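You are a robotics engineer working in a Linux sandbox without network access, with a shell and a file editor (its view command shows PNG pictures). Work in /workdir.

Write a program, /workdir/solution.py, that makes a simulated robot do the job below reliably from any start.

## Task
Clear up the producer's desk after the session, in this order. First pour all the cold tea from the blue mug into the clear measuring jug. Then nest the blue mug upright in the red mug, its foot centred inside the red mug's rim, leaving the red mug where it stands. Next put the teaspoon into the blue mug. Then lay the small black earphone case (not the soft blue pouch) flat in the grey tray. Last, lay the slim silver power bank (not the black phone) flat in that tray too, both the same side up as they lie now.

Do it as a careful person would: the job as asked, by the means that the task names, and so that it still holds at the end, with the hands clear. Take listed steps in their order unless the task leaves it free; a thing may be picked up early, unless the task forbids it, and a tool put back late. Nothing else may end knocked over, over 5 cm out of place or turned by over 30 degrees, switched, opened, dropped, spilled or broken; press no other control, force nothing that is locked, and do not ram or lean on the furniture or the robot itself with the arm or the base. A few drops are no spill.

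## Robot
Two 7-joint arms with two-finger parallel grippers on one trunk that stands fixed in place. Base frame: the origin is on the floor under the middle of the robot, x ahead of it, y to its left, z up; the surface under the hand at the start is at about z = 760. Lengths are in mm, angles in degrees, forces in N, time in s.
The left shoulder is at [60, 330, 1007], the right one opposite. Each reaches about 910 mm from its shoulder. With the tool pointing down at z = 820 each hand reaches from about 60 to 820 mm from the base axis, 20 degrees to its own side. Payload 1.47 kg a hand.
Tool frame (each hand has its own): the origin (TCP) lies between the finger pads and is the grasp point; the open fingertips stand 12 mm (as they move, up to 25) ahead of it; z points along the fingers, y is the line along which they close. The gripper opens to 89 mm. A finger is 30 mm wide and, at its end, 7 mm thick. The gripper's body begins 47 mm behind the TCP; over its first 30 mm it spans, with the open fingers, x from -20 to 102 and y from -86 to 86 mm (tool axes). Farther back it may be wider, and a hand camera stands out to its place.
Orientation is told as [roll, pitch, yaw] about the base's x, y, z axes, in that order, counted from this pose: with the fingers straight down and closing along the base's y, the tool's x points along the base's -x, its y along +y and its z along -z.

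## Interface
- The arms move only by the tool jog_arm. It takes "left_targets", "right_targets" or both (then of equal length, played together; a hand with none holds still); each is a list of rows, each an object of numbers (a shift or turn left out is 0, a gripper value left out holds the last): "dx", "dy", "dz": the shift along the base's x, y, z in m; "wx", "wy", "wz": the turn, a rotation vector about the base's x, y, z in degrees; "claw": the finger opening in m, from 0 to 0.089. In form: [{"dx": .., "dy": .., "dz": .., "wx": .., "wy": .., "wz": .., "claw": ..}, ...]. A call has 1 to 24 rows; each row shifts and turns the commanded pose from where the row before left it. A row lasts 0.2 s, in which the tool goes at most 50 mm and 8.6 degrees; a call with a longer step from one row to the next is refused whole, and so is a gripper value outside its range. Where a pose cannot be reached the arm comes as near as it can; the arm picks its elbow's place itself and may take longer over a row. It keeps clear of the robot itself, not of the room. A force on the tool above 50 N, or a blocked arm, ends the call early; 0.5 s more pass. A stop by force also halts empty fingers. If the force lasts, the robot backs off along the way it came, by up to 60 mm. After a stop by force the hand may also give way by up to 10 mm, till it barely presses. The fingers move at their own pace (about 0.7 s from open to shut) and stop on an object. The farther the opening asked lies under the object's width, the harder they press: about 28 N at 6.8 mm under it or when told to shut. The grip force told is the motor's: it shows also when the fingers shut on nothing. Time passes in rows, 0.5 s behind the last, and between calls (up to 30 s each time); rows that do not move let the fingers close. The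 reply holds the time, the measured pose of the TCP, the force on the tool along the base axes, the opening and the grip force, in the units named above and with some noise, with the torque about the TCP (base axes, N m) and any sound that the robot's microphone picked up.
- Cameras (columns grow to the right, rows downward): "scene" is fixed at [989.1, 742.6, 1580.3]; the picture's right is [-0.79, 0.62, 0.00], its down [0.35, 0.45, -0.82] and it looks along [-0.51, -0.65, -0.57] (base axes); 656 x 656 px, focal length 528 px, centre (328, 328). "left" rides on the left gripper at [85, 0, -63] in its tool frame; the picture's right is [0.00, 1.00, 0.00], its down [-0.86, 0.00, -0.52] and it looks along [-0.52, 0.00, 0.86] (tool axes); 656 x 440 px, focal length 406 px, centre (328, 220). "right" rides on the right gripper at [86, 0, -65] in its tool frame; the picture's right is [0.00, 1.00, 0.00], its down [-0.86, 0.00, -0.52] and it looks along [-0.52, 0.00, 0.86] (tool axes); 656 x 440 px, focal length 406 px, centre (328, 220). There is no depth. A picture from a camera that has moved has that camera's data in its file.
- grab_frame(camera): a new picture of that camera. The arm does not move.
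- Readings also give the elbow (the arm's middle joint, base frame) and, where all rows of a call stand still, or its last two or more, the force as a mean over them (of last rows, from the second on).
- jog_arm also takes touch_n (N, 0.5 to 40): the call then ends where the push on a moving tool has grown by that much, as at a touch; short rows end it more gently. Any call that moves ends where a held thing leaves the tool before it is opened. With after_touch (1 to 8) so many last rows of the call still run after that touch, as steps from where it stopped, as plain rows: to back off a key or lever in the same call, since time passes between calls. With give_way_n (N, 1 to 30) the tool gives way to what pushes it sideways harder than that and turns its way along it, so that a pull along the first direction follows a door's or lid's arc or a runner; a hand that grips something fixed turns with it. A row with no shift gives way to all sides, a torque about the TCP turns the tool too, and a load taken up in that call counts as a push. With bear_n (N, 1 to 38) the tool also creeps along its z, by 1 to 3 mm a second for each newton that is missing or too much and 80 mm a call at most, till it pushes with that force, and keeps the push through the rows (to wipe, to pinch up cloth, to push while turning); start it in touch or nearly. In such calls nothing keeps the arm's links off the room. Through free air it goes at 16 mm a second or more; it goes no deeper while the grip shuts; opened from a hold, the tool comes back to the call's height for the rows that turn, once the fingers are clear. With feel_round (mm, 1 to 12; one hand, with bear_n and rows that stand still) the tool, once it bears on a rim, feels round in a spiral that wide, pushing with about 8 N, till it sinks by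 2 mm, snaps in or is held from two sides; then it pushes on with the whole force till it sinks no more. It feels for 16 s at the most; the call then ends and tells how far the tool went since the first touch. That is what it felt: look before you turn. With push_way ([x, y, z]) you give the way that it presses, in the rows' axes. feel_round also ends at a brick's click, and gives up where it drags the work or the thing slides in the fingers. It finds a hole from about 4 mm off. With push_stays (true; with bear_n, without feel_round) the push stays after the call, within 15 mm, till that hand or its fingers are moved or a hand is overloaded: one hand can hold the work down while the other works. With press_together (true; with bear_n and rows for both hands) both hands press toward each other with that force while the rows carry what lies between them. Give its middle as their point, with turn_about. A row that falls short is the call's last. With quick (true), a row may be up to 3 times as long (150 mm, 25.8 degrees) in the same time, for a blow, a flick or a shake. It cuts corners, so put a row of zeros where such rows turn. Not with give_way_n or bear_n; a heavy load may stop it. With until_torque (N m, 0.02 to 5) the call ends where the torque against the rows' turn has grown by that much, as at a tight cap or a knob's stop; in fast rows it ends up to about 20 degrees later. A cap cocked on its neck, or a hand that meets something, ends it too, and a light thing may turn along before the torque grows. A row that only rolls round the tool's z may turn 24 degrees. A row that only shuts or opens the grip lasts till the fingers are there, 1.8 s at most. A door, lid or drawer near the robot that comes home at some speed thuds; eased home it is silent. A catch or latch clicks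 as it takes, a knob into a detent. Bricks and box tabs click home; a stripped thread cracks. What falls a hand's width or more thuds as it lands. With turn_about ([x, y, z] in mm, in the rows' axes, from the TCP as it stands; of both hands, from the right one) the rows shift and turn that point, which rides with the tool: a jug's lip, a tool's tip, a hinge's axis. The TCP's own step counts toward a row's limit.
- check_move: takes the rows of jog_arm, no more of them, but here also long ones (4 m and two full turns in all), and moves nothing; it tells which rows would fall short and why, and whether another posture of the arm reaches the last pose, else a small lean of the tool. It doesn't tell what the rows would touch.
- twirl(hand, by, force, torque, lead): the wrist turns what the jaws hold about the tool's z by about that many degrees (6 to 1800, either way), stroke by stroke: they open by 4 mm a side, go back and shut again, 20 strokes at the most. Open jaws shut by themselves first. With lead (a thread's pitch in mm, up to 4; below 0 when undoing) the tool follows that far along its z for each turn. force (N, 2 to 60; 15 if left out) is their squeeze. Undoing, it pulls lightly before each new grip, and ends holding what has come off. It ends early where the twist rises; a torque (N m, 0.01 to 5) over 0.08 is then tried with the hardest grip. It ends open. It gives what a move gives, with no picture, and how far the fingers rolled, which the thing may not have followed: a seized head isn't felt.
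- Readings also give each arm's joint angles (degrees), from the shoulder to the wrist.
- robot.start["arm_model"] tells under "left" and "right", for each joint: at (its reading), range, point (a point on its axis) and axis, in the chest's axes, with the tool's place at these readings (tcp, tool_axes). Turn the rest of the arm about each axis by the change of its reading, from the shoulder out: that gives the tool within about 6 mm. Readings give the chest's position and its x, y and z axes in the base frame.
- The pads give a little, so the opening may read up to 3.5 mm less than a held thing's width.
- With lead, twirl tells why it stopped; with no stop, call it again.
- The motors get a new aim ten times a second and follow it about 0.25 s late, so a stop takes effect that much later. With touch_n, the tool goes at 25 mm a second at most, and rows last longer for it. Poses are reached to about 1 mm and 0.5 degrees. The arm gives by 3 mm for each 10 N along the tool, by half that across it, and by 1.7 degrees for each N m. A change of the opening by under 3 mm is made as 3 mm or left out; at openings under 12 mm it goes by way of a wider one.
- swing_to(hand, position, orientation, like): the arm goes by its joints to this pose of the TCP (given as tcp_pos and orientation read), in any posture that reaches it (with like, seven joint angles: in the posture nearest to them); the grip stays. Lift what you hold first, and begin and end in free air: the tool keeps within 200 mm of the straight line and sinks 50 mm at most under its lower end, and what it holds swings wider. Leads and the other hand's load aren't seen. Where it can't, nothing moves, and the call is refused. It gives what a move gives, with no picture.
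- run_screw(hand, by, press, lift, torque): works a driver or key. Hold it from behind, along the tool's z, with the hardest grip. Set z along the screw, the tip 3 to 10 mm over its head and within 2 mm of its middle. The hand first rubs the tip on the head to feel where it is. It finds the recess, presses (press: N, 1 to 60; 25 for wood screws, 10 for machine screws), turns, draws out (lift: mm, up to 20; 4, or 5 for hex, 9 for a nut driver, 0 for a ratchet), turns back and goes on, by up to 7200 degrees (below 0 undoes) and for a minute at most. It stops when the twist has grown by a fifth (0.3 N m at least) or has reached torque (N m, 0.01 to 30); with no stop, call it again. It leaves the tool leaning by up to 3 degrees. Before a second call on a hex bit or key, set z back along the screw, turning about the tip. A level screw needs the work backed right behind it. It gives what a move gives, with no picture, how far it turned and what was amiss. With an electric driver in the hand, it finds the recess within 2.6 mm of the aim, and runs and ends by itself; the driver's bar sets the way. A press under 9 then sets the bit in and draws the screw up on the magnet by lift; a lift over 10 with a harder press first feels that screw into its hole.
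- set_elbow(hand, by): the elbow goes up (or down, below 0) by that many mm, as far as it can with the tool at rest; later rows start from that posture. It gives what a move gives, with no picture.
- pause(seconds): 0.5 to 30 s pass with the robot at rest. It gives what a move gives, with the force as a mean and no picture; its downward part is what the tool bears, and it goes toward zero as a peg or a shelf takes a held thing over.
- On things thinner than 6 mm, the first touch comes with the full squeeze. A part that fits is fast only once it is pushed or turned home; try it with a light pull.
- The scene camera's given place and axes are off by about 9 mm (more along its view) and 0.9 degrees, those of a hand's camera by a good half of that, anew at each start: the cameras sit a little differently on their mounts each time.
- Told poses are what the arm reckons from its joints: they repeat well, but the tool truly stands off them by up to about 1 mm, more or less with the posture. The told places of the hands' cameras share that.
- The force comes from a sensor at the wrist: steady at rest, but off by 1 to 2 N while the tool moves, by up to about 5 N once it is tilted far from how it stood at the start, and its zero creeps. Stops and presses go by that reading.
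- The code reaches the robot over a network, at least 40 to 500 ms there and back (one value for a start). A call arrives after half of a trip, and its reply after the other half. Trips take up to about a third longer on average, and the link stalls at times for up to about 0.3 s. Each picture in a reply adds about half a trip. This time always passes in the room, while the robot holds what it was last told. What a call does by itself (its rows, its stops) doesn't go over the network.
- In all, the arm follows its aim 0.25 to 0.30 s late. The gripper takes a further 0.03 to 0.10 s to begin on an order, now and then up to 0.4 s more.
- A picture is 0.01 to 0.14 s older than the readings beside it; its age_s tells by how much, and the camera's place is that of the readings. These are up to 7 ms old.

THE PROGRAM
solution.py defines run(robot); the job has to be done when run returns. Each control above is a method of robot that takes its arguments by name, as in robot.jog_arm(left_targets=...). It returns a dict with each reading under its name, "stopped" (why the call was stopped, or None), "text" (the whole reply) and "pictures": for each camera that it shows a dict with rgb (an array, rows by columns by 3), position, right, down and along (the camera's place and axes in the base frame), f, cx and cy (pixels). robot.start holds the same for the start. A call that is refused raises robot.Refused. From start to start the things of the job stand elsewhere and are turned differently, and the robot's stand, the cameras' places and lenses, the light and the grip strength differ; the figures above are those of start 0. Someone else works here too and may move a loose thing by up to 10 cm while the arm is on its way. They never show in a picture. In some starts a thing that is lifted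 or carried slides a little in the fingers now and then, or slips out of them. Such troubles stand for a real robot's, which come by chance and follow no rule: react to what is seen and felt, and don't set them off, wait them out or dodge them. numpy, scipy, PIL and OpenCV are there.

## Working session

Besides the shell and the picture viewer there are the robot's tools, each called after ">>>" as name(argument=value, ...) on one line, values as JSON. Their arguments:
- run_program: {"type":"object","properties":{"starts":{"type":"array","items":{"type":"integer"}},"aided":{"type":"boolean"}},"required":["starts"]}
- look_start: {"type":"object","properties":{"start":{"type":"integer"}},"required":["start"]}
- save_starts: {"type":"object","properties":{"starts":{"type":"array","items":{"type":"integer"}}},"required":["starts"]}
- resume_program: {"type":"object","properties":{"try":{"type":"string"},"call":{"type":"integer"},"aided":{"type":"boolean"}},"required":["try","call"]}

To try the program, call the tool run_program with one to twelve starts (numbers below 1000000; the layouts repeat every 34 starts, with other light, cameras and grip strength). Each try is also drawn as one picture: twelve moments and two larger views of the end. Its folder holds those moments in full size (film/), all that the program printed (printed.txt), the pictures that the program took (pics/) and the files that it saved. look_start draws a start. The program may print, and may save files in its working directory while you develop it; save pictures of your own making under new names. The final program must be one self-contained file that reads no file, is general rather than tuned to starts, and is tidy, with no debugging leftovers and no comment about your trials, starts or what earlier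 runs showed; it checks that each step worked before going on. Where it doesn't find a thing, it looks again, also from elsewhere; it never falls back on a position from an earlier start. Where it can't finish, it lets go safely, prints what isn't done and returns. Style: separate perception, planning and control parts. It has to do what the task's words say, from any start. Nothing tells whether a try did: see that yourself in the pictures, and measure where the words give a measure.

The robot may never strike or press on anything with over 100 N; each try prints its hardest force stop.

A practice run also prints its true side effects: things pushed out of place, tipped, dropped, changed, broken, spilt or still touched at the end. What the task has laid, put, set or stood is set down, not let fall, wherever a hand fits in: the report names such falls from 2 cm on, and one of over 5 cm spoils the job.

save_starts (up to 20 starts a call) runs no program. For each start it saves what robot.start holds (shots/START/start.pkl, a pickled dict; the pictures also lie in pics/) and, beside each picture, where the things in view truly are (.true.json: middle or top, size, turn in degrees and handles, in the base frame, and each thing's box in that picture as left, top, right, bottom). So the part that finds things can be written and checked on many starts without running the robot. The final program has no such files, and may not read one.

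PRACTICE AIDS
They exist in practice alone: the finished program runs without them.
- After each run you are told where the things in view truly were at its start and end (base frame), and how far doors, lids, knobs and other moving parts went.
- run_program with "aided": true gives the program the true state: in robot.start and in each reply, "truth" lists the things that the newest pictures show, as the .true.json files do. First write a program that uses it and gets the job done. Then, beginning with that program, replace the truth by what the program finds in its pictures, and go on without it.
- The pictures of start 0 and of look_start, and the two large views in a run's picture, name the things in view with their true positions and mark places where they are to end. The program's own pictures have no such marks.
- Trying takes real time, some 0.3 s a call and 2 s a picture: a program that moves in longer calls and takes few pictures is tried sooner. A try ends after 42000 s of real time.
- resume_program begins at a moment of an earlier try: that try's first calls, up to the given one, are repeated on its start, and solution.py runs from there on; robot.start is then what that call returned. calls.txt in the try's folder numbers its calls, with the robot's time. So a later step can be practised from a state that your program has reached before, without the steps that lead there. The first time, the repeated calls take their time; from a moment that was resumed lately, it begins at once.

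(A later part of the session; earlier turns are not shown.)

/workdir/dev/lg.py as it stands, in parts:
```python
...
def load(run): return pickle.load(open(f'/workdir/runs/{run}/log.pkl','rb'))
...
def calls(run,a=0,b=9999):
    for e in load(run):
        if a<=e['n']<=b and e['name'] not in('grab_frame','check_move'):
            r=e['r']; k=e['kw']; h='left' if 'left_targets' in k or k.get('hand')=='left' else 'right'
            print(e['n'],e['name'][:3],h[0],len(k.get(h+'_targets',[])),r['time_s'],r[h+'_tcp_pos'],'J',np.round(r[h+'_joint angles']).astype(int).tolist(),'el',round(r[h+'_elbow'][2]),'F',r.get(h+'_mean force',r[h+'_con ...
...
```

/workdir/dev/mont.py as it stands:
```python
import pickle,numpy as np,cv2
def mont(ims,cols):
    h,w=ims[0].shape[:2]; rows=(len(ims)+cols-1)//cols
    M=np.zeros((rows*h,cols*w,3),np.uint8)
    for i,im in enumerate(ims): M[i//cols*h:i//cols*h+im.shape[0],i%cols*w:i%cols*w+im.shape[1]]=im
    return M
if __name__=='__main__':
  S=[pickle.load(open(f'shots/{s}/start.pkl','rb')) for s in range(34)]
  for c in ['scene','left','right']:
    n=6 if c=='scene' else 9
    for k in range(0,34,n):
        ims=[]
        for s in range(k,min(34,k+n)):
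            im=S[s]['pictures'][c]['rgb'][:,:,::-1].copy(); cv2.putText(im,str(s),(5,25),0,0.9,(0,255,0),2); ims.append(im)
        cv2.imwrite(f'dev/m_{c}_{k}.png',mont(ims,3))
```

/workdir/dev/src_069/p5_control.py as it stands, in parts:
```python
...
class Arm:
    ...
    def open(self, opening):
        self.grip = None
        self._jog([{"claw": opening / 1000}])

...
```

>>> run_program(starts=[203,195,184])

```text
start 203: the program ran to its end; ended at 461 s after 289 calls; force stops 0; side effects: none; picture: runs/069_start203/film.png
truly, at the start (base frame, mm): mug middle [499.0, -440.0, 807.0], turned 132.0 degrees; measuring jug middle [685.0, -490.0, 832.0], turned -100.0 degrees; mug middle [761.0, -217.0, 807.0], turned 154.0 degrees; teaspoon middle [458.0, -219.0, 767.0], turned 4.0 degrees; earphone case middle [533.0, 348.0, 809.0], turned -111.0 degrees; drive tray top [530.0, -20.0, 763.0], turned -90.0 degrees; slim power bank middle [758.0, -16.0, 766.0], turned -80.0 degrees; drive tray middle [530.0, -20.0, 772.0], turned -90.0 degrees
truly, at the end (base frame, mm): mug middle [759.0, -228.0, 899.0], turned -171.0 degrees; measuring jug middle [685.0, -490.0, 832.0], turned -100.0 degrees; mug middle [761.0, -217.0, 807.0], turned 154.0 degrees; teaspoon middle [796.0, -225.0, 921.0], turned 178.0 degrees; earphone case middle [531.0, 32.0, 779.0], turned -180.0 degrees; drive tray top [530.0, -20.0, 763.0], turned -90.0 degrees; slim power bank middle [531.0, -74.0, 770.0], turned -1.0 degrees; soft pouch middle [537.0, 476.0, 809.0]; padded laptop sleeve middle [515.0, 447.0, 777.0], turned -89.0 degrees
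truly, parts that move: right light bar power key slides from 0 (shut) to 3 (open) mm: -0 at the start, -0 to -0 on the way, -0 at the end; microphone preamp gain knob turns from 0 (shut) to 270 (open) degrees: -0 at the start, -0 to -0 on the way, -0 at the end; microphone preamp low cut selector turns from 0 (shut) to 120 (open) degrees: -0 at the start, -0 to -0 on the way, -0 at the end; headphone amplifier singer level knob turns from 0 (shut) to 270 (open) degrees: -0 at the start, -0 to -0 on the way, -0 at the end; headphone amplifier drums level knob turns from 0 (shut) to 270 (open) degrees: -0 at the start, -0 to -0 on the way, -0 at the end; keyboard tray slides from 0 (shut) to 170 (open) mm: 0 at the start, 0 to 0 on the way, 0 at the end
The desk is cleared.

start 195: the program ran to its end; ended at 531 s after 333 calls; force stops 0; side effects: none; picture: runs/069_start195/film.png
truly, at the start (base frame, mm): mug middle [589.0, -342.0, 807.0], turned -116.0 degrees; measuring jug middle [744.0, -265.0, 832.0], turned 77.0 degrees; mug middle [786.0, -76.0, 807.0], turned -2.0 degrees; teaspoon middle [460.0, -70.0, 767.0], turned 96.0 degrees; earphone case middle [471.0, 434.0, 809.0], turned -173.0 degrees; drive tray top [580.0, 30.0, 763.0], turned -90.0 degrees; slim power bank middle [761.0, 28.0, 766.0], turned -118.0 degrees
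truly, at the end (base frame, mm): mug middle [750.0, -76.0, 899.0], turned -176.0 degrees; measuring jug middle [744.0, -265.0, 832.0], turned 77.0 degrees; mug middle [786.0, -76.0, 807.0], turned -3.0 degrees; teaspoon middle [788.0, -72.0, 922.0], turned -170.0 degrees; earphone case middle [579.0, 82.0, 779.0], turned 0.0 degrees; drive tray top [580.0, 30.0, 763.0], turned -90.0 degrees; slim power bank middle [581.0, -23.0, 770.0], turned -180.0 degrees; soft pouch middle [587.0, 526.0, 809.0]
truly, parts that move: headphone amplifier singer level knob turns from 0 (shut) to 270 (open) degrees: -0 at the start, -0 to -0 on the way, -0 at the end; headphone amplifier drums level knob turns from 0 (shut) to 270 (open) degrees: -0 at the start, -0 to -0 on the way, -0 at the end
Setback: the blue mug has swung in the fingers
The desk is cleared.

start 184: the program ran to its end; ended at 624 s after 313 calls; force stops 0; side effects: none; picture: runs/069_start184/film.png
truly, at the start (base frame, mm): mug middle [360.0, -422.0, 807.0], turned 176.0 degrees; measuring jug middle [694.0, -433.0, 832.0], turned 71.0 degrees; mug middle [660.0, 72.0, 807.0], turned -98.0 degrees; teaspoon middle [375.0, -85.0, 767.0], turned 7.0 degrees; earphone case middle [287.0, 542.0, 809.0], turned -178.0 degrees; drive tray top [430.0, 80.0, 763.0], turned -90.0 degrees; slim power bank middle [719.0, -91.0, 766.0], turned 16.0 degrees
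truly, at the end (base frame, mm): mug middle [679.0, 85.0, 899.0], turned -17.0 degrees; measuring jug middle [694.0, -433.0, 832.0], turned 71.0 degrees; mug middle [660.0, 72.0, 807.0], turned -98.0 degrees; teaspoon middle [681.0, 86.0, 921.0], turned 166.0 degrees; earphone case middle [429.0, 19.0, 779.0], turned 0.0 degrees; drive tray top [430.0, 80.0, 763.0], turned -90.0 degrees; slim power bank middle [431.0, 124.0, 770.0], turned 0.0 degrees; right light bar middle [862.0, -442.0, 1091.0], turned -90.0 degrees; right light bar power key middle [844.0, -442.0, 960.0], slid to -0.0 (shut 0.0, open 3.0); soft pouch middle [437.0, 576.0, 809.0]; mobile phone middle [425.0, 269.0, 764.0], turned -93.0 degrees; microphone preamp low cut selector middle [786.0, -529.0, 875.0], turned to -0.0 degrees (shut 0.0, open 120.0); padded laptop sleeve middle [415.0, 547.0, 777.0], turned -89.0 degrees
truly, parts that move: right light bar power key slides from 0 (shut) to 3 (open) mm: -0 at the start, -0 to -0 on the way, -0 at the end; microphone preamp gain knob turns from 0 (shut) to 270 (open) degrees: -0 at the start, -0 to -0 on the way, -0 at the end; microphone preamp low cut selector turns from 0 (shut) to 120 (open) degrees: -0 at the start, -0 to -0 on the way, -0 at the end; microphone preamp pad switch turns from -7 (shut) to 7 (open) degrees: -7 at the start, -7 to -7 on the way, -7 at the end; headphone amplifier singer level knob turns from 0 (shut) to 270 (open) degrees: -0 at the start, -0 to -0 on the way, -0 at the end; headphone amplifier drums level knob turns from 0 (shut) to 270 (open) degrees: -0 at the start, -0 to -0 on the way, -0 at the end; headphone amplifier guest level knob turns from 0 (shut) to 270 (open) degrees: -0 at the start, -0 to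 -0 on the way, -0 at the end; keyboard tray slides from 0 (shut) to 170 (open) mm: 0 at the start, 0 to 0 on the way, 0 at the end
Setback: the blue mug has slid in the fingers
The desk is cleared.
```

```bash
cd /workdir && python dev/lean2.py 069_
```

```text
069_start184 [(221, 0.3, -16), (263, 0.2, -41), (349, 0.1, -61), (352, 0.4, -40)]
069_start195 [(232, 0.3, 2), (269, 0.4, 8), (365, 0.3, 2), (369, 0.5, 9)]
069_start203 [(190, 0.3, -172), (233, 0.2, -116), (320, 0.2, -172), (323, 0.2, -111)]
```

>>> run_program(starts=[205,206,207,208,209,210,211,212,213,214,215,216])

```text
start 205: the program ran to its end; ended at 477 s after 296 calls; force stops 0; side effects: none; picture: runs/070_start205/film.png
truly, at the start (base frame, mm): mug middle [403.0, -448.0, 807.0], turned 119.0 degrees; measuring jug middle [649.0, -563.0, 832.0], turned 141.0 degrees; mug middle [775.0, -160.0, 807.0], turned -83.0 degrees; teaspoon middle [483.0, -230.0, 767.0], turned 173.0 degrees; earphone case middle [415.0, 358.0, 809.0], turned -87.0 degrees; drive tray top [480.0, -20.0, 763.0], turned -90.0 degrees; slim power bank middle [777.0, 34.0, 766.0], turned 93.0 degrees; drive tray middle [480.0, -20.0, 772.0], turned -90.0 degrees; mobile phone middle [475.0, 169.0, 764.0], turned -93.0 degrees
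truly, at the end (base frame, mm): mug middle [758.0, -152.0, 899.0], turned -146.0 degrees; measuring jug middle [649.0, -563.0, 832.0], turned 141.0 degrees; mug middle [775.0, -160.0, 807.0], turned -83.0 degrees; teaspoon middle [793.0, -140.0, 922.0], turned -176.0 degrees; earphone case middle [482.0, -80.0, 779.0], turned 178.0 degrees; drive tray top [480.0, -20.0, 763.0], turned -90.0 degrees; slim power bank middle [482.0, 37.0, 770.0], turned 0.0 degrees; soft pouch middle [487.0, 476.0, 809.0]; padded laptop sleeve middle [465.0, 447.0, 777.0], turned -89.0 degrees; right light bar middle [912.0, -542.0, 1091.0], turned -90.0 degrees
truly, parts that move: right light bar power key slides from 0 (shut) to 3 (open) mm: -0 at the start, -0 to -0 on the way, -0 at the end; headphone amplifier singer level knob turns from 0 (shut) to 270 (open) degrees: -0 at the start, -0 to -0 on the way, -0 at the end; microphone preamp gain knob turns from 0 (shut) to 270 (open) degrees: -0 at the start, -0 to -0 on the way, -0 at the end; microphone preamp low cut selector turns from 0 (shut) to 120 (open) degrees: -0 at the start, -0 to -0 on the way, -0 at the end; microphone preamp pad switch turns from -7 (shut) to 7 (open) degrees: -7 at the start, -7 to -7 on the way, -7 at the end; headphone amplifier drums level knob turns from 0 (shut) to 270 (open) degrees: -0 at the start, -0 to -0 on the way, -0 at the end; headphone amplifier guest level knob turns from 0 (shut) to 270 (open) degrees: -0 at the start, -0 to -0 on the way, -0 at the end
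The desk is cleared.

start 206: the program ran to its end; ended at 419 s after 278 calls; force stops 0; side effects: none; picture: runs/070_start206/film.png
truly, at the start (base frame, mm): mug middle [425.0, -307.0, 807.0], turned -55.0 degrees; measuring jug middle [496.0, -547.0, 832.0], turned 2.0 degrees; mug middle [716.0, -105.0, 807.0], turned 175.0 degrees; teaspoon middle [433.0, -189.0, 767.0], turned -168.0 degrees; earphone case middle [442.0, 354.0, 809.0], turned 107.0 degrees; drive tray top [430.0, -20.0, 763.0], turned -90.0 degrees; slim power bank middle [743.0, 43.0, 766.0], turned 177.0 degrees; drive tray middle [430.0, -20.0, 772.0], turned -90.0 degrees; mobile phone middle [425.0, 169.0, 764.0], turned -93.0 degrees
truly, at the end (base frame, mm): mug middle [721.0, -119.0, 899.0], turned -133.0 degrees; measuring jug middle [495.0, -547.0, 832.0], turned 2.0 degrees; mug middle [716.0, -105.0, 807.0], turned 175.0 degrees; teaspoon middle [753.0, -95.0, 924.0], turned -149.0 degrees; earphone case middle [431.0, -79.0, 779.0], turned 0.0 degrees; drive tray top [430.0, -20.0, 763.0], turned -90.0 degrees; slim power bank middle [431.0, 24.0, 770.0], turned -179.0 degrees; soft pouch middle [437.0, 476.0, 809.0]; padded laptop sleeve middle [415.0, 447.0, 777.0], turned -89.0 degrees
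truly, parts that move: left light bar power key slides from 0 (shut) to 3 (open) mm: -0 at the start, -0 to -0 on the way, -0 at the end; microphone preamp low cut selector turns from 0 (shut) to 120 (open) degrees: -0 at the start, -0 to -0 on the way, -0 at the end; headphone amplifier singer level knob turns from 0 (shut) to 270 (open) degrees: -0 at the start, -0 to -0 on the way, -0 at the end; microphone preamp pad switch turns from -7 (shut) to 7 (open) degrees: -7 at the start, -7 to -7 on the way, -7 at the end; headphone amplifier drums level knob turns from 0 (shut) to 270 (open) degrees: -0 at the start, -0 to -0 on the way, -0 at the end; right light bar power key slides from 0 (shut) to 3 (open) mm: -0 at the start, -0 to -0 on the way, -0 at the end; microphone preamp gain knob turns from 0 (shut) to 270 (open) degrees: -0 at the start, -0 to -0 on the way, -0 at the end
The desk is cleared.

start 207: the program ran to its end; ended at 420 s after 272 calls; force stops 0; side effects: none; picture: runs/070_start207/film.png
truly, at the start (base frame, mm): mug middle [395.0, -440.0, 807.0], turned -4.0 degrees; measuring jug middle [718.0, -428.0, 832.0], turned 155.0 degrees; mug middle [661.0, -242.0, 807.0], turned 85.0 degrees; teaspoon middle [451.0, -311.0, 767.0], turned -131.0 degrees; earphone case middle [472.0, 361.0, 809.0], turned -113.0 degrees; drive tray top [480.0, -20.0, 763.0], turned -90.0 degrees; slim power bank middle [623.0, -93.0, 766.0], turned 8.0 degrees
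truly, at the end (base frame, mm): mug middle [672.0, -273.0, 899.0], turned -46.0 degrees; measuring jug middle [718.0, -428.0, 832.0], turned 155.0 degrees; mug middle [661.0, -242.0, 807.0], turned 85.0 degrees; teaspoon middle [680.0, -268.0, 922.0], turned 155.0 degrees; earphone case middle [481.0, -82.0, 779.0], turned 180.0 degrees; drive tray top [480.0, -20.0, 763.0], turned -90.0 degrees; slim power bank middle [481.0, 24.0, 770.0], turned -1.0 degrees; soft pouch middle [487.0, 476.0, 809.0]; padded laptop sleeve middle [465.0, 447.0, 777.0], turned -89.0 degrees; right light bar middle [912.0, -542.0, 1091.0], turned -90.0 degrees
truly, parts that move: headphone amplifier singer level knob turns from 0 (shut) to 270 (open) degrees: -0 at the start, -0 to -0 on the way, -0 at the end; microphone preamp gain knob turns from 0 (shut) to 270 (open) degrees: -0 at the start, -0 to -0 on the way, -0 at the end; microphone preamp low cut selector turns from 0 (shut) to 120 (open) degrees: -0 at the start, -0 to -0 on the way, -0 at the end; microphone preamp pad switch turns from -7 (shut) to 7 (open) degrees: -7 at the start, -7 to -7 on the way, -7 at the end; headphone amplifier drums level knob turns from 0 (shut) to 270 (open) degrees: -0 at the start, -0 to -0 on the way, -0 at the end; headphone amplifier guest level knob turns from 0 (shut) to 270 (open) degrees: -0 at the start, -0 to -0 on the way, -0 at the end; right light bar power key slides from 0 (shut) to 3 (open) mm: -0 at the start, -0 to -0 on the way, -0 at the end; left light bar power key slides from 0 (shut) to 3 (open) mm: -0 at the start, -0 to -0 on the way, -0 at the end
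The desk is cleared.

start 208: the program ran to its end; ended at 476 s after 284 calls; force stops 0; side effects: none; picture: runs/070_start208/film.png
truly, at the start (base frame, mm): mug middle [477.0, -362.0, 807.0], turned 59.0 degrees; measuring jug middle [688.0, -256.0, 832.0], turned -96.0 degrees; mug middle [634.0, -74.0, 807.0], turned -85.0 degrees; teaspoon middle [301.0, -80.0, 767.0], turned -80.0 degrees; earphone case middle [312.0, 460.0, 809.0], turned -13.0 degrees; drive tray top [430.0, 80.0, 763.0], turned -90.0 degrees; slim power bank middle [700.0, 102.0, 766.0], turned -3.0 degrees
truly, at the end (base frame, mm): mug middle [615.0, -53.0, 899.0], turned 171.0 degrees; measuring jug middle [688.0, -256.0, 832.0], turned -96.0 degrees; mug middle [634.0, -74.0, 807.0], turned -86.0 degrees; teaspoon middle [654.0, -48.0, 923.0], turned -163.0 degrees; earphone case middle [431.0, 18.0, 779.0], turned -180.0 degrees; drive tray top [430.0, 80.0, 763.0], turned -90.0 degrees; slim power bank middle [430.0, 124.0, 770.0], turned 0.0 degrees; right light bar middle [862.0, -442.0, 1091.0], turned -90.0 degrees; soft pouch middle [437.0, 576.0, 809.0]; mobile phone middle [425.0, 269.0, 764.0], turned -93.0 degrees; microphone preamp low cut selector middle [786.0, -529.0, 875.0], turned to -0.0 degrees (shut 0.0, open 120.0); padded laptop sleeve middle [415.0, 547.0, 777.0], turned -89.0 degrees
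truly, parts that move: microphone preamp gain knob turns from 0 (shut) to 270 (open) degrees: -0 at the start, -0 to -0 on the way, -0 at the end; microphone preamp low cut selector turns from 0 (shut) to 120 (open) degrees: -0 at the start, -0 to -0 on the way, -0 at the end; microphone preamp pad switch turns from -7 (shut) to 7 (open) degrees: -7 at the start, -7 to -7 on the way, -7 at the end; headphone amplifier singer level knob turns from 0 (shut) to 270 (open) degrees: -0 at the start, -0 to -0 on the way, -0 at the end; headphone amplifier drums level knob turns from 0 (shut) to 270 (open) degrees: -0 at the start, -0 to -0 on the way, -0 at the end; headphone amplifier guest level knob turns from 0 (shut) to 270 (open) degrees: -0 at the start, -0 to -0 on the way, -0 at the end; right light bar power key slides from 0 (shut) to 3 (open) mm: -0 at the start, -0 to -0 on the way, -0 at the end; left light bar power key slides from 0 (shut) to 3 (open) mm: -0 at the start, -0 to -0 on the way, -0 at the end
The desk is cleared.

start 209: the program ran to its end; ended at 426 s after 287 calls; force stops 0; side effects: none; picture: runs/070_start209/film.png
truly, at the start (base frame, mm): mug middle [516.0, -365.0, 807.0], turned 126.0 degrees; measuring jug middle [722.0, -301.0, 832.0], turned 62.0 degrees; mug middle [526.0, -156.0, 807.0], turned -71.0 degrees; teaspoon middle [387.0, -159.0, 767.0], turned 42.0 degrees; earphone case middle [429.0, 469.0, 809.0], turned -9.0 degrees; drive tray top [480.0, 80.0, 763.0], turned -90.0 degrees; slim power bank middle [713.0, -53.0, 766.0], turned -148.0 degrees; drive tray middle [480.0, 80.0, 772.0], turned -90.0 degrees
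truly, at the end (base frame, mm): mug middle [512.0, -156.0, 899.0], turned -115.0 degrees; measuring jug middle [722.0, -301.0, 832.0], turned 62.0 degrees; mug middle [526.0, -156.0, 807.0], turned -71.0 degrees; teaspoon middle [537.0, -151.0, 922.0], turned 143.0 degrees; earphone case middle [482.0, 20.0, 779.0], turned 180.0 degrees; drive tray top [480.0, 80.0, 763.0], turned -90.0 degrees; slim power bank middle [482.0, 125.0, 770.0], turned 180.0 degrees; right light bar middle [912.0, -442.0, 1091.0], turned -90.0 degrees; soft pouch middle [487.0, 576.0, 809.0]; mobile phone middle [475.0, 269.0, 764.0], turned -93.0 degrees; padded laptop sleeve middle [465.0, 547.0, 777.0], turned -89.0 degrees
truly, parts that move: microphone preamp gain knob turns from 0 (shut) to 270 (open) degrees: -0 at the start, -0 to -0 on the way, -0 at the end; microphone preamp low cut selector turns from 0 (shut) to 120 (open) degrees: -0 at the start, -0 to -0 on the way, -0 at the end; headphone amplifier singer level knob turns from 0 (shut) to 270 (open) degrees: -0 at the start, -0 to -0 on the way, -0 at the end; headphone amplifier drums level knob turns from 0 (shut) to 270 (open) degrees: -0 at the start, -0 to -0 on the way, -0 at the end; headphone amplifier guest level knob turns from 0 (shut) to 270 (open) degrees: -0 at the start, -0 to -0 on the way, -0 at the end; microphone preamp pad switch turns from -7 (shut) to 7 (open) degrees: -7 at the start, -7 to -7 on the way, -7 at the end; right light bar power key slides from 0 (shut) to 3 (open) mm: -0 at the start, -0 to -0 on the way, -0 at the end; keyboard tray slides from 0 (shut) to 170 (open) mm: 0 at the start, 0 to 0 on the way, 0 at the end
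The desk is cleared.

start 210: the program ran to its end; ended at 446 s after 311 calls; force stops 0; side effects: none; picture: runs/070_start210/film.png
truly, at the start (base frame, mm): mug middle [373.0, -307.0, 807.0], turned -136.0 degrees; measuring jug middle [576.0, -391.0, 832.0], turned -78.0 degrees; mug middle [572.0, -92.0, 807.0], turned 168.0 degrees; teaspoon middle [382.0, -183.0, 767.0], turned -155.0 degrees; earphone case middle [387.0, 454.0, 809.0], turned -152.0 degrees; drive tray top [430.0, 80.0, 763.0], turned -90.0 degrees; slim power bank middle [571.0, 62.0, 766.0], turned 121.0 degrees; drive tray middle [430.0, 80.0, 772.0], turned -90.0 degrees
truly, at the end (base frame, mm): mug middle [608.0, -95.0, 899.0], turned 2.0 degrees; measuring jug middle [576.0, -391.0, 832.0], turned -78.0 degrees; mug middle [573.0, -92.0, 807.0], turned 168.0 degrees; teaspoon middle [604.0, -78.0, 923.0], turned -125.0 degrees; earphone case middle [430.0, 17.0, 779.0], turned -179.0 degrees; drive tray top [429.0, 79.0, 763.0], turned -90.0 degrees; slim power bank middle [428.0, 130.0, 770.0], turned 1.0 degrees; soft pouch middle [437.0, 576.0, 809.0]; mobile phone middle [425.0, 269.0, 764.0], turned -93.0 degrees; microphone preamp low cut selector middle [786.0, -529.0, 875.0], turned to -0.0 degrees (shut 0.0, open 120.0); padded laptop sleeve middle [415.0, 547.0, 777.0], turned -89.0 degrees
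truly, parts that move: right light bar power key slides from 0 (shut) to 3 (open) mm: -0 at the start, -0 to -0 on the way, -0 at the end; microphone preamp gain knob turns from 0 (shut) to 270 (open) degrees: -0 at the start, -0 to -0 on the way, -0 at the end; microphone preamp low cut selector turns from 0 (shut) to 120 (open) degrees: -0 at the start, -0 to -0 on the way, -0 at the end; microphone preamp pad switch turns from -7 (shut) to 7 (open) degrees: -7 at the start, -7 to -7 on the way, -7 at the end; headphone amplifier singer level knob turns from 0 (shut) to 270 (open) degrees: -0 at the start, -0 to -0 on the way, -0 at the end; headphone amplifier drums level knob turns from 0 (shut) to 270 (open) degrees: -0 at the start, -0 to -0 on the way, -0 at the end; headphone amplifier guest level knob turns from 0 (shut) to 270 (open) degrees: -0 at the start, -0 to -0 on the way, -0 at the end
Setback: the power bank left the fingers
The desk is cleared.

start 211: the program ran to its end; ended at 573 s after 350 calls; force stops 0; side effects: spilled 3 ml or g; something was spilt; picture: runs/070_start211/film.png
truly, at the start (base frame, mm): mug middle [511.0, -413.0, 807.0], turned -89.0 degrees; measuring jug middle [671.0, -358.0, 832.0], turned -113.0 degrees; mug middle [718.0, -86.0, 807.0], turned -58.0 degrees; teaspoon middle [461.0, -103.0, 767.0], turned 170.0 degrees; earphone case middle [407.0, 458.0, 809.0], turned -45.0 degrees; drive tray top [530.0, 80.0, 763.0], turned -90.0 degrees; slim power bank middle [680.0, 63.0, 766.0], turned 170.0 degrees
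truly, at the end (base frame, mm): mug middle [704.0, -88.0, 899.0], turned -104.0 degrees; measuring jug middle [671.0, -358.0, 832.0], turned -113.0 degrees; mug middle [718.0, -86.0, 807.0], turned -58.0 degrees; teaspoon middle [720.0, -52.0, 923.0], turned -133.0 degrees; earphone case middle [532.0, 19.0, 779.0], turned -180.0 degrees; drive tray top [530.0, 80.0, 763.0], turned -90.0 degrees; slim power bank middle [530.0, 126.0, 770.0], turned 180.0 degrees; soft pouch middle [537.0, 576.0, 809.0]; mobile phone middle [525.0, 269.0, 764.0], turned -93.0 degrees
truly, parts that move: microphone preamp gain knob turns from 0 (shut) to 270 (open) degrees: -0 at the start, -0 to -0 on the way, -0 at the end; microphone preamp low cut selector turns from 0 (shut) to 120 (open) degrees: -0 at the start, -0 to -0 on the way, -0 at the end; headphone amplifier singer level knob turns from 0 (shut) to 270 (open) degrees: -0 at the start, -0 to -0 on the way, -0 at the end; headphone amplifier drums level knob turns from 0 (shut) to 270 (open) degrees: -0 at the start, -0 to -0 on the way, -0 at the end; headphone amplifier guest level knob turns from 0 (shut) to 270 (open) degrees: -0 at the start, -0 to -0 on the way, -0 at the end; microphone preamp pad switch turns from -7 (shut) to 7 (open) degrees: -7 at the start, -7 to -7 on the way, -7 at the end
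Setback: the blue mug left the fingers
Setback: the teaspoon is not where it was expected
The desk is cleared.

start 212: the program ran to its end; ended at 400 s after 269 calls; force stops 0; side effects: none; picture: runs/070_start212/film.png
truly, at the start (base frame, mm): mug middle [497.0, -487.0, 807.0], turned -5.0 degrees; measuring jug middle [567.0, -319.0, 832.0], turned 176.0 degrees; mug middle [730.0, -306.0, 807.0], turned -79.0 degrees; teaspoon middle [378.0, -305.0, 767.0], turned -124.0 degrees; earphone case middle [353.0, 419.0, 809.0], turned -94.0 degrees; drive tray top [480.0, -20.0, 763.0], turned -90.0 degrees; slim power bank middle [737.0, -95.0, 766.0], turned 110.0 degrees; drive tray middle [480.0, -20.0, 772.0], turned -90.0 degrees
truly, at the end (base frame, mm): mug middle [741.0, -300.0, 899.0], turned -39.0 degrees; measuring jug middle [567.0, -319.0, 832.0], turned 176.0 degrees; mug middle [730.0, -306.0, 807.0], turned -79.0 degrees; teaspoon middle [746.0, -297.0, 922.0], turned 153.0 degrees; earphone case middle [481.0, -80.0, 779.0], turned 180.0 degrees; drive tray top [480.0, -20.0, 763.0], turned -90.0 degrees; slim power bank middle [481.0, 24.0, 770.0], turned 180.0 degrees; soft pouch middle [487.0, 476.0, 809.0]; padded laptop sleeve middle [465.0, 447.0, 777.0], turned -89.0 degrees
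truly, parts that move: microphone preamp gain knob turns from 0 (shut) to 270 (open) degrees: -0 at the start, -0 to -0 on the way, -0 at the end; microphone preamp low cut selector turns from 0 (shut) to 120 (open) degrees: -0 at the start, -0 to -0 on the way, -0 at the end; headphone amplifier singer level knob turns from 0 (shut) to 270 (open) degrees: -0 at the start, -0 to -0 on the way, -0 at the end; microphone preamp pad switch turns from -7 (shut) to 7 (open) degrees: -7 at the start, -7 to -7 on the way, -7 at the end; left light bar power key slides from 0 (shut) to 3 (open) mm: -0 at the start, -0 to -0 on the way, -0 at the end
The desk is cleared.

start 213: the program ran to its end; ended at 447 s after 268 calls; force stops 0; side effects: none; picture: runs/070_start213/film.png
truly, at the start (base frame, mm): mug middle [556.0, -265.0, 807.0], turned -98.0 degrees; measuring jug middle [725.0, -523.0, 832.0], turned -94.0 degrees; mug middle [729.0, -285.0, 807.0], turned -97.0 degrees; teaspoon middle [452.0, -313.0, 767.0], turned 109.0 degrees; earphone case middle [396.0, 414.0, 809.0], turned -172.0 degrees; drive tray top [530.0, 30.0, 763.0], turned -90.0 degrees; slim power bank middle [681.0, 43.0, 766.0], turned 82.0 degrees
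truly, at the end (base frame, mm): mug middle [746.0, -278.0, 899.0], turned -35.0 degrees; measuring jug middle [725.0, -523.0, 832.0], turned -94.0 degrees; mug middle [729.0, -285.0, 807.0], turned -97.0 degrees; teaspoon middle [748.0, -255.0, 922.0], turned -144.0 degrees; earphone case middle [530.0, -32.0, 779.0], turned 0.0 degrees; drive tray top [530.0, 30.0, 763.0], turned -90.0 degrees; slim power bank middle [530.0, 74.0, 770.0], turned 0.0 degrees; soft pouch middle [537.0, 526.0, 809.0]; padded laptop sleeve middle [515.0, 497.0, 777.0], turned -89.0 degrees
truly, parts that move: microphone preamp gain knob turns from 0 (shut) to 270 (open) degrees: -0 at the start, -0 to -0 on the way, -0 at the end; microphone preamp low cut selector turns from 0 (shut) to 120 (open) degrees: -0 at the start, -0 to -0 on the way, -0 at the end; headphone amplifier singer level knob turns from 0 (shut) to 270 (open) degrees: -0 at the start, -0 to -0 on the way, -0 at the end; microphone preamp pad switch turns from -7 (shut) to 7 (open) degrees: -7 at the start, -7 to -7 on the way, -7 at the end; headphone amplifier drums level knob turns from 0 (shut) to 270 (open) degrees: -0 at the start, -0 to -0 on the way, -0 at the end; headphone amplifier guest level knob turns from 0 (shut) to 270 (open) degrees: -0 at the start, -0 to -0 on the way, -0 at the end; left light bar power key slides from 0 (shut) to 3 (open) mm: -0 at the start, -0 to -0 on the way, -0 at the end
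The desk is cleared.

start 214: the program ran to its end; ended at 389 s after 270 calls; force stops 0; side effects: none; picture: runs/070_start214/film.png
truly, at the start (base frame, mm): mug middle [445.0, -504.0, 807.0], turned -54.0 degrees; measuring jug middle [668.0, -370.0, 832.0], turned 138.0 degrees; mug middle [620.0, -141.0, 807.0], turned 139.0 degrees; teaspoon middle [343.0, -266.0, 767.0], turned 178.0 degrees; earphone case middle [329.0, 369.0, 809.0], turned 103.0 degrees; drive tray top [430.0, -20.0, 763.0], turned -90.0 degrees; slim power bank middle [645.0, -32.0, 766.0], turned -96.0 degrees; drive tray middle [430.0, -20.0, 772.0], turned -90.0 degrees; mobile phone middle [425.0, 169.0, 764.0], turned -93.0 degrees
truly, at the end (base frame, mm): mug middle [651.0, -150.0, 899.0], turned 10.0 degrees; measuring jug middle [668.0, -370.0, 832.0], turned 139.0 degrees; mug middle [620.0, -141.0, 807.0], turned 139.0 degrees; teaspoon middle [654.0, -157.0, 922.0], turned 166.0 degrees; earphone case middle [430.0, -80.0, 779.0], turned 0.0 degrees; drive tray top [430.0, -20.0, 763.0], turned -90.0 degrees; slim power bank middle [431.0, 36.0, 770.0], turned 0.0 degrees; soft pouch middle [437.0, 476.0, 809.0]; right light bar middle [862.0, -542.0, 1091.0], turned -90.0 degrees; padded laptop sleeve middle [415.0, 447.0, 777.0], turned -89.0 degrees
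truly, parts that move: left light bar power key slides from 0 (shut) to 3 (open) mm: -0 at the start, -0 to -0 on the way, -0 at the end; microphone preamp gain knob turns from 0 (shut) to 270 (open) degrees: -0 at the start, -0 to -0 on the way, -0 at the end; microphone preamp low cut selector turns from 0 (shut) to 120 (open) degrees: -0 at the start, -0 to -0 on the way, -0 at the end; headphone amplifier singer level knob turns from 0 (shut) to 270 (open) degrees: -0 at the start, -0 to -0 on the way, -0 at the end; microphone preamp pad switch turns from -7 (shut) to 7 (open) degrees: -7 at the start, -7 to -7 on the way, -7 at the end; headphone amplifier drums level knob turns from 0 (shut) to 270 (open) degrees: -0 at the start, -0 to -0 on the way, -0 at the end; right light bar power key slides from 0 (shut) to 3 (open) mm: -0 at the start, -0 to -0 on the way, -0 at the end; headphone amplifier guest level knob turns from 0 (shut) to 270 (open) degrees: -0 at the start, -0 to -0 on the way, -0 at the end
The desk is cleared.

start 215: the program ran to its end; ended at 623 s after 456 calls; force stops 0; side effects: none; picture: runs/070_start215/film.png
truly, at the start (base frame, mm): mug middle [412.0, -383.0, 807.0], turned 99.0 degrees; measuring jug middle [680.0, -435.0, 832.0], turned -74.0 degrees; mug middle [609.0, -97.0, 807.0], turned -11.0 degrees; teaspoon middle [335.0, -77.0, 767.0], turned 177.0 degrees; earphone case middle [393.0, 456.0, 809.0], turned -139.0 degrees; drive tray top [430.0, 80.0, 763.0], turned -90.0 degrees; slim power bank middle [750.0, 99.0, 766.0], turned -179.0 degrees
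truly, at the end (base frame, mm): mug middle [577.0, -108.0, 899.0], turned -131.0 degrees; measuring jug middle [680.0, -435.0, 832.0], turned -74.0 degrees; mug middle [607.0, -97.0, 807.0], turned -10.0 degrees; teaspoon middle [610.0, -90.0, 923.0], turned -165.0 degrees; earphone case middle [430.0, 18.0, 779.0], turned -180.0 degrees; drive tray top [430.0, 80.0, 763.0], turned -90.0 degrees; slim power bank middle [430.0, 125.0, 770.0], turned -180.0 degrees; right light bar middle [862.0, -442.0, 1091.0], turned -90.0 degrees; right light bar power key middle [844.0, -442.0, 960.0], slid to -0.0 (shut 0.0, open 3.0); soft pouch middle [437.0, 576.0, 809.0]; mobile phone middle [425.0, 269.0, 764.0], turned -93.0 degrees; microphone preamp low cut selector middle [786.0, -528.0, 875.0], turned to -0.0 degrees (shut 0.0, open 120.0); padded laptop sleeve middle [415.0, 547.0, 777.0], turned -89.0 degrees
truly, parts that move: right light bar power key slides from 0 (shut) to 3 (open) mm: -0 at the start, -0 to -0 on the way, -0 at the end; microphone preamp low cut selector turns from 0 (shut) to 120 (open) degrees: -0 at the start, -0 to -0 on the way, -0 at the end; microphone preamp pad switch turns from -7 (shut) to 7 (open) degrees: -7 at the start, -7 to -7 on the way, -7 at the end; upper screen power key slides from 0 (shut) to 3 (open) mm: -0 at the start, -0 to -0 on the way, -0 at the end; headphone amplifier singer level knob turns from 0 (shut) to 270 (open) degrees: -0 at the start, -0 to -0 on the way, -0 at the end; headphone amplifier drums level knob turns from 0 (shut) to 270 (open) degrees: -0 at the start, -0 to -0 on the way, -0 at the end; headphone amplifier guest level knob turns from 0 (shut) to 270 (open) degrees: -0 at the start, -0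 to -0 on the way, -0 at the end; microphone preamp gain knob turns from 0 (shut) to 270 (open) degrees: -0 at the start, -0 to -0 on the way, -0 at the end
Setback: the power bank left the fingers
The desk is cleared.

start 216: the program ran to its end; ended at 408 s after 284 calls; force stops 0; side effects: none; picture: runs/070_start216/film.png
truly, at the start (base frame, mm): mug middle [418.0, -295.0, 807.0], turned 123.0 degrees; measuring jug middle [740.0, -444.0, 832.0], turned 7.0 degrees; mug middle [618.0, -109.0, 807.0], turned -108.0 degrees; teaspoon middle [380.0, -133.0, 767.0], turned 25.0 degrees; earphone case middle [444.0, 458.0, 809.0], turned -150.0 degrees; drive tray top [480.0, 80.0, 763.0], turned -90.0 degrees; slim power bank middle [693.0, 52.0, 766.0], turned 146.0 degrees
truly, at the end (base frame, mm): mug middle [610.0, -104.0, 899.0], turned -139.0 degrees; measuring jug middle [740.0, -444.0, 832.0], turned 7.0 degrees; mug middle [618.0, -109.0, 807.0], turned -109.0 degrees; teaspoon middle [638.0, -105.0, 921.0], turned 131.0 degrees; earphone case middle [481.0, 20.0, 779.0], turned -179.0 degrees; drive tray top [480.0, 80.0, 763.0], turned -90.0 degrees; slim power bank middle [482.0, 125.0, 770.0], turned 0.0 degrees; right light bar middle [912.0, -442.0, 1091.0], turned -90.0 degrees; soft pouch middle [487.0, 576.0, 809.0]; right light bar power key middle [894.0, -442.0, 960.0], slid to -0.0 (shut 0.0, open 3.0); mobile phone middle [475.0, 269.0, 764.0], turned -93.0 degrees; padded laptop sleeve middle [465.0, 547.0, 777.0], turned -89.0 degrees
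truly, parts that move: right light bar power key slides from 0 (shut) to 3 (open) mm: -0 at the start, -0 to -0 on the way, -0 at the end; microphone preamp gain knob turns from 0 (shut) to 270 (open) degrees: -0 at the start, -0 to -0 on the way, -0 at the end; headphone amplifier singer level knob turns from 0 (shut) to 270 (open) degrees: -0 at the start, -0 to -0 on the way, -0 at the end; headphone amplifier drums level knob turns from 0 (shut) to 270 (open) degrees: -0 at the start, -0 to -0 on the way, -0 at the end; headphone amplifier guest level knob turns from 0 (shut) to 270 (open) degrees: -0 at the start, -0 to -0 on the way, -0 at the end; microphone preamp low cut selector turns from 0 (shut) to 120 (open) degrees: -0 at the start, -0 to -0 on the way, -0 at the end; microphone preamp pad switch turns from -7 (shut) to 7 (open) degrees: -7 at the start, -7 to -7 on the way, -7 at the end; headphone amplifier power switch turns from -7 (shut) to 7 (open) degrees: -7 at the start, -7 to -7 on the way, -7 at the end
The desk is cleared.
```

```bash
cd /workdir && python dev/lean2.py 070_ && python - <<'EOF'
import numpy as np,cv2,glob,sys
sys.path.insert(0,'dev')
from mont import mont
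D={205:((758,-152,-146),(775,-160,-83)),206:((721,-119,-133),(716,-105,175)),207:((672,-273,-46),(661,-242,85)),208:((615,-53,171),(634,-74,-86)),209:((512,-156,-115),(526,-156,-71)),210:((608,-95,2),(573,-92,168)),211:((704,-88,-104),(718,-86,-58)),212:((741,-300,-39),(730,-306,-79)),213:((746,-278,-35),(729,-285,-97)),214:((651,-150,10),(620,-141,139)),215:((577,-108,-131),(607,-97,-10)),216:((610,-104,-139),(618,-109,-109))}
h=lambda a:np.array([np.cos(np.radians(a)),np.sin(np.radians(a))])
print({k:round(float(np.linalg.norm(np.array(b[:2])-18.3*h(b[2])-np.array(r[:2])+18.3*h(r[2]))),1) for k,(b,r) in D.items()})
ims=[]
for d in sorted(glob.glob('runs/070_*')):
    F=sorted(glob.glob(d+'/pics/*.png'),key=lambda f:int(f.split('/')[-1].split('_')[0]))
    for f in (F[-4],F[-2],F[-1]):
        im=(255*(cv2.imread(f)/255.)**.7).astype(np.uint8)[20:360,110:546]; im=cv2.resize(im,None,fx=.5,fy=.5,interpolation=cv2.INTER_AREA); cv2.putText(im,d[-3:],(3,14),0,.5,(0,255,0),1); ims.append(im)
cv2.imwrite('dev/v.png',mont(ims,6))
EOF
```

```text
070_start205 [(195, 0.5, -89), (239, 0.6, -79), (326, 0.6, -84), (329, 0.6, -81)]
070_start206 [(180, 1.5, -107), (220, 1.2, -104), (304, 1.3, -103), (308, 1.2, -106)]
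070_start207 [(175, 0.8, -72), (222, 0.9, -62), (300, 0.9, -65), (303, 0.9, -61)]
070_start208 [(191, 0.3, 99), (229, 0.1, 76), (316, 0.3, 71), (320, 0.2, 45)]
070_start209 [(181, 0.2, -130), (224, 0.3, -8), (315, 0.1, -141), (319, 0.2, -124)]
070_start210 [(188, 0.8, 76), (225, 1.0, 68), (342, 0.9, 72), (345, 0.9, 69)]
070_start211 [(212, 1.1, 151), (288, 1.1, 137), (384, 1.0, 157), (387, 1.1, 141)]
070_start212 [(179, 0.4, -68), (217, 0.6, -45), (298, 0.5, -45), (301, 0.5, -44)]
070_start213 [(175, 0.4, 0), (212, 0.6, 0), (298, 0.4, 4), (301, 0.6, 4)]
070_start214 [(169, 0.3, 163), (210, 0.1, -177), (298, 0.2, 166), (301, 0.1, 164)]
070_start215 [(340, 0.8, -43), (377, 0.8, -41), (492, 0.9, -45), (495, 0.8, -40)]
070_start216 [(179, 0.6, -86), (226, 0.5, 5), (309, 0.7, -91), (312, 0.7, -89)]
{205: 0.4, 206: 1.2, 207: 0.4, 208: 0.4, 209: 0.8, 210: 1.2, 211: 0.3, 212: 0.5, 213: 0.7, 214: 0.9, 215: 0.4, 216: 0.3}
```

View /workdir/dev/v.png

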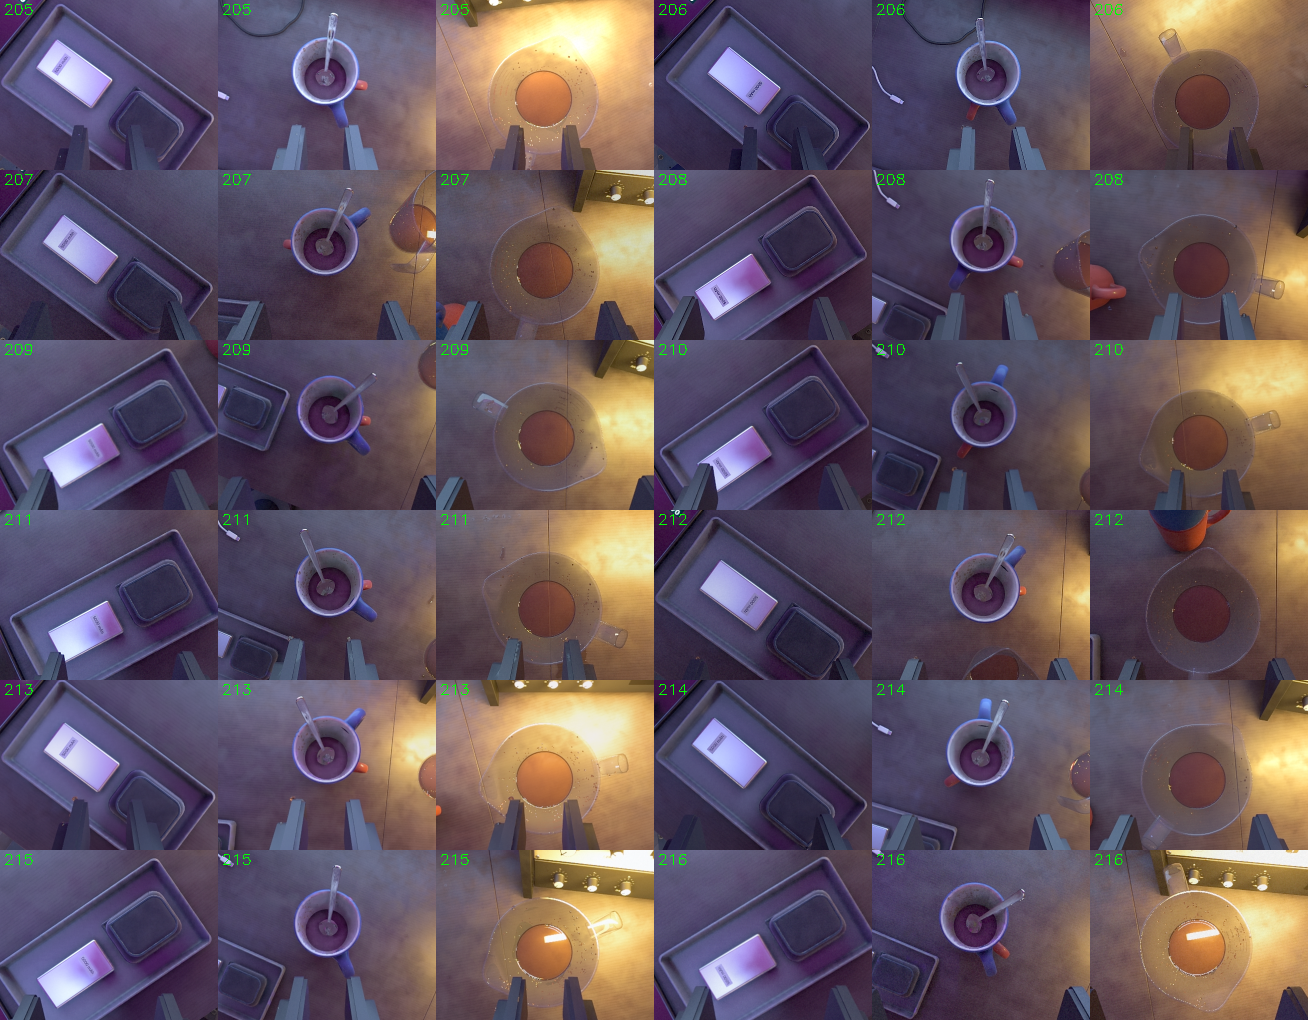

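View /workdir/runs/070_start215/film.png

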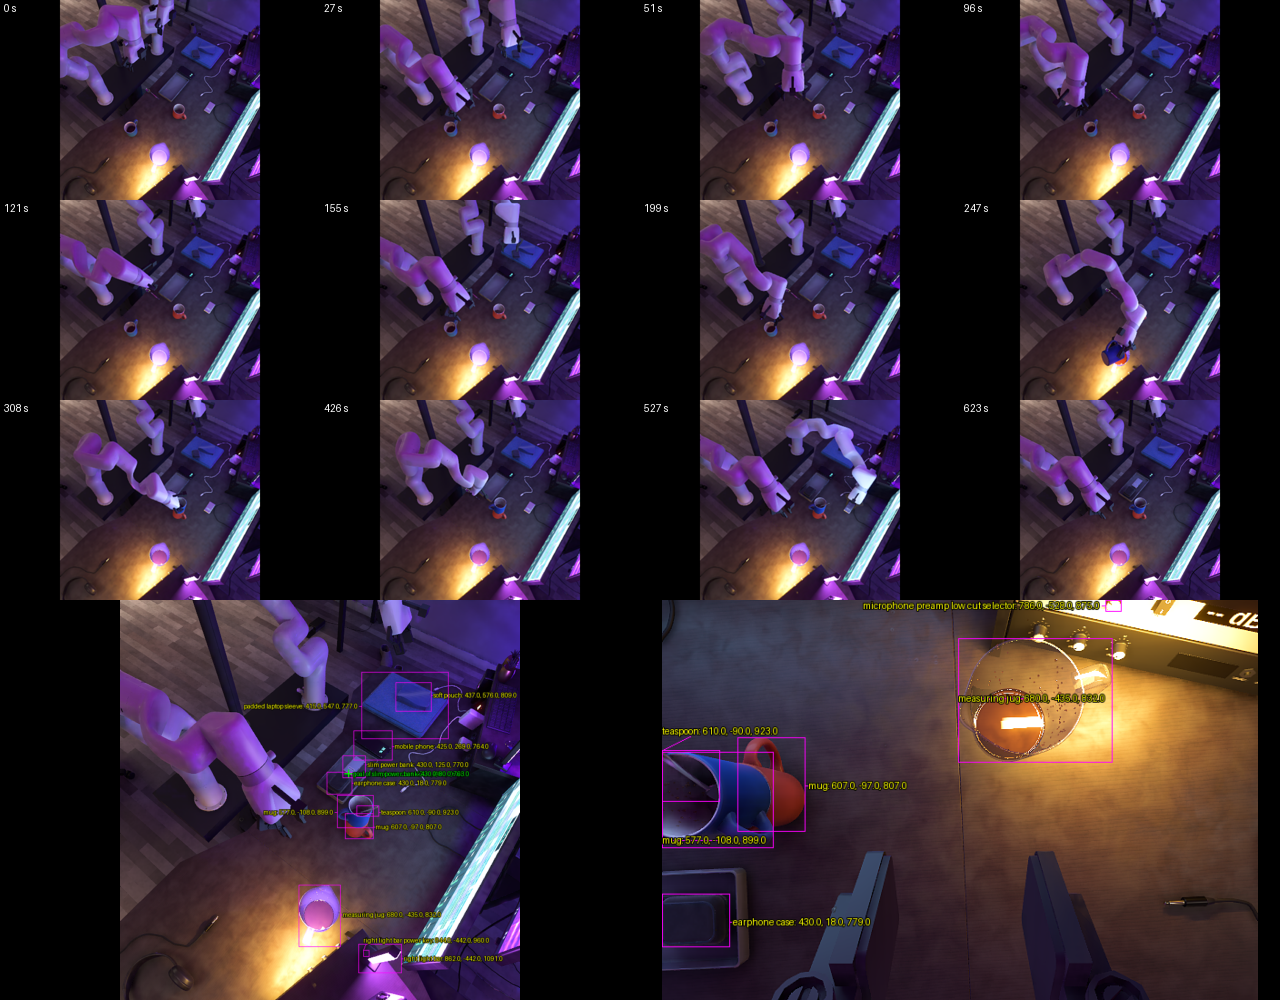

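```bash
cd /workdir && sed -n 72,118p runs/070_start211/calls.txt | tr '\n' ';'; python - <<'EOF'
import numpy as np,cv2,glob,sys,json
sys.path.insert(0,'dev')
from mont import mont
d='runs/070_start211'
F=sorted(glob.glob(d+'/pics/*.png'),key=lambda f:int(f.split('/')[-1].split('_')[0]))[3:]
G=[int(l.split()[0]) for l in open(d+'/calls.txt') if 'grab_frame' in l]
ims=[]
for f,n in zip(F,G):
    if 72<n<135:
        j=json.load(open(f[:-3]+'json'))
        im=(255*(cv2.imread(f)/255.)**.7).astype(np.uint8); im=cv2.resize(im,None,fx=.5,fy=.5,interpolation=cv2.INTER_AREA); cv2.putText(im,f"{n} cam z {j['position'][2]:.0f}",(3,14),0,.5,(0,255,0),1); ims.append(im)
cv2.imwrite('dev/v.png',mont(ims,4))
EOF
```

```text
72 134.0 s jog_arm;73 135.2 s pause;74 135.5 s grab_frame;75 138.1 s check_move;76 139.1 s jog_arm;77 141.3 s jog_arm;78 142.6 s set_elbow;79 143.9 s pause;80 144.1 s grab_frame;81 145.7 s jog_arm;82 146.8 s jog_arm;83 148.0 s pause;84 148.3 s grab_frame;85 149.9 s jog_arm;86 150.8 s jog_arm;87 155.0 s jog_arm;88 156.2 s jog_arm;89 157.4 s pause;90 159.0 s jog_arm;91 160.3 s pause;92 160.5 s grab_frame;93 161.1 s check_move;94 163.1 s jog_arm;95 164.3 s jog_arm;96 166.5 s jog_arm;97 168.8 s jog_arm;98 171.2 s jog_arm;99 172.6 s set_elbow;100 173.8 s pause;101 174.1 s grab_frame;102 176.8 s check_move;103 178.0 s jog_arm;104 180.8 s jog_arm;105 181.9 s set_elbow;106 183.1 s pause;107 183.4 s grab_frame;108 185.0 s jog_arm;109 186.1 s set_elbow;110 187.1 s jog_arm;111 188.1 s set_elbow;112 189.4 s pause;113 189.6 s grab_frame;114 194.0 s jog_arm;115 195.4 s jog_arm;116 196.6 s pause;117 198.2 s jog_arm;118 199.4 s pause;
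```

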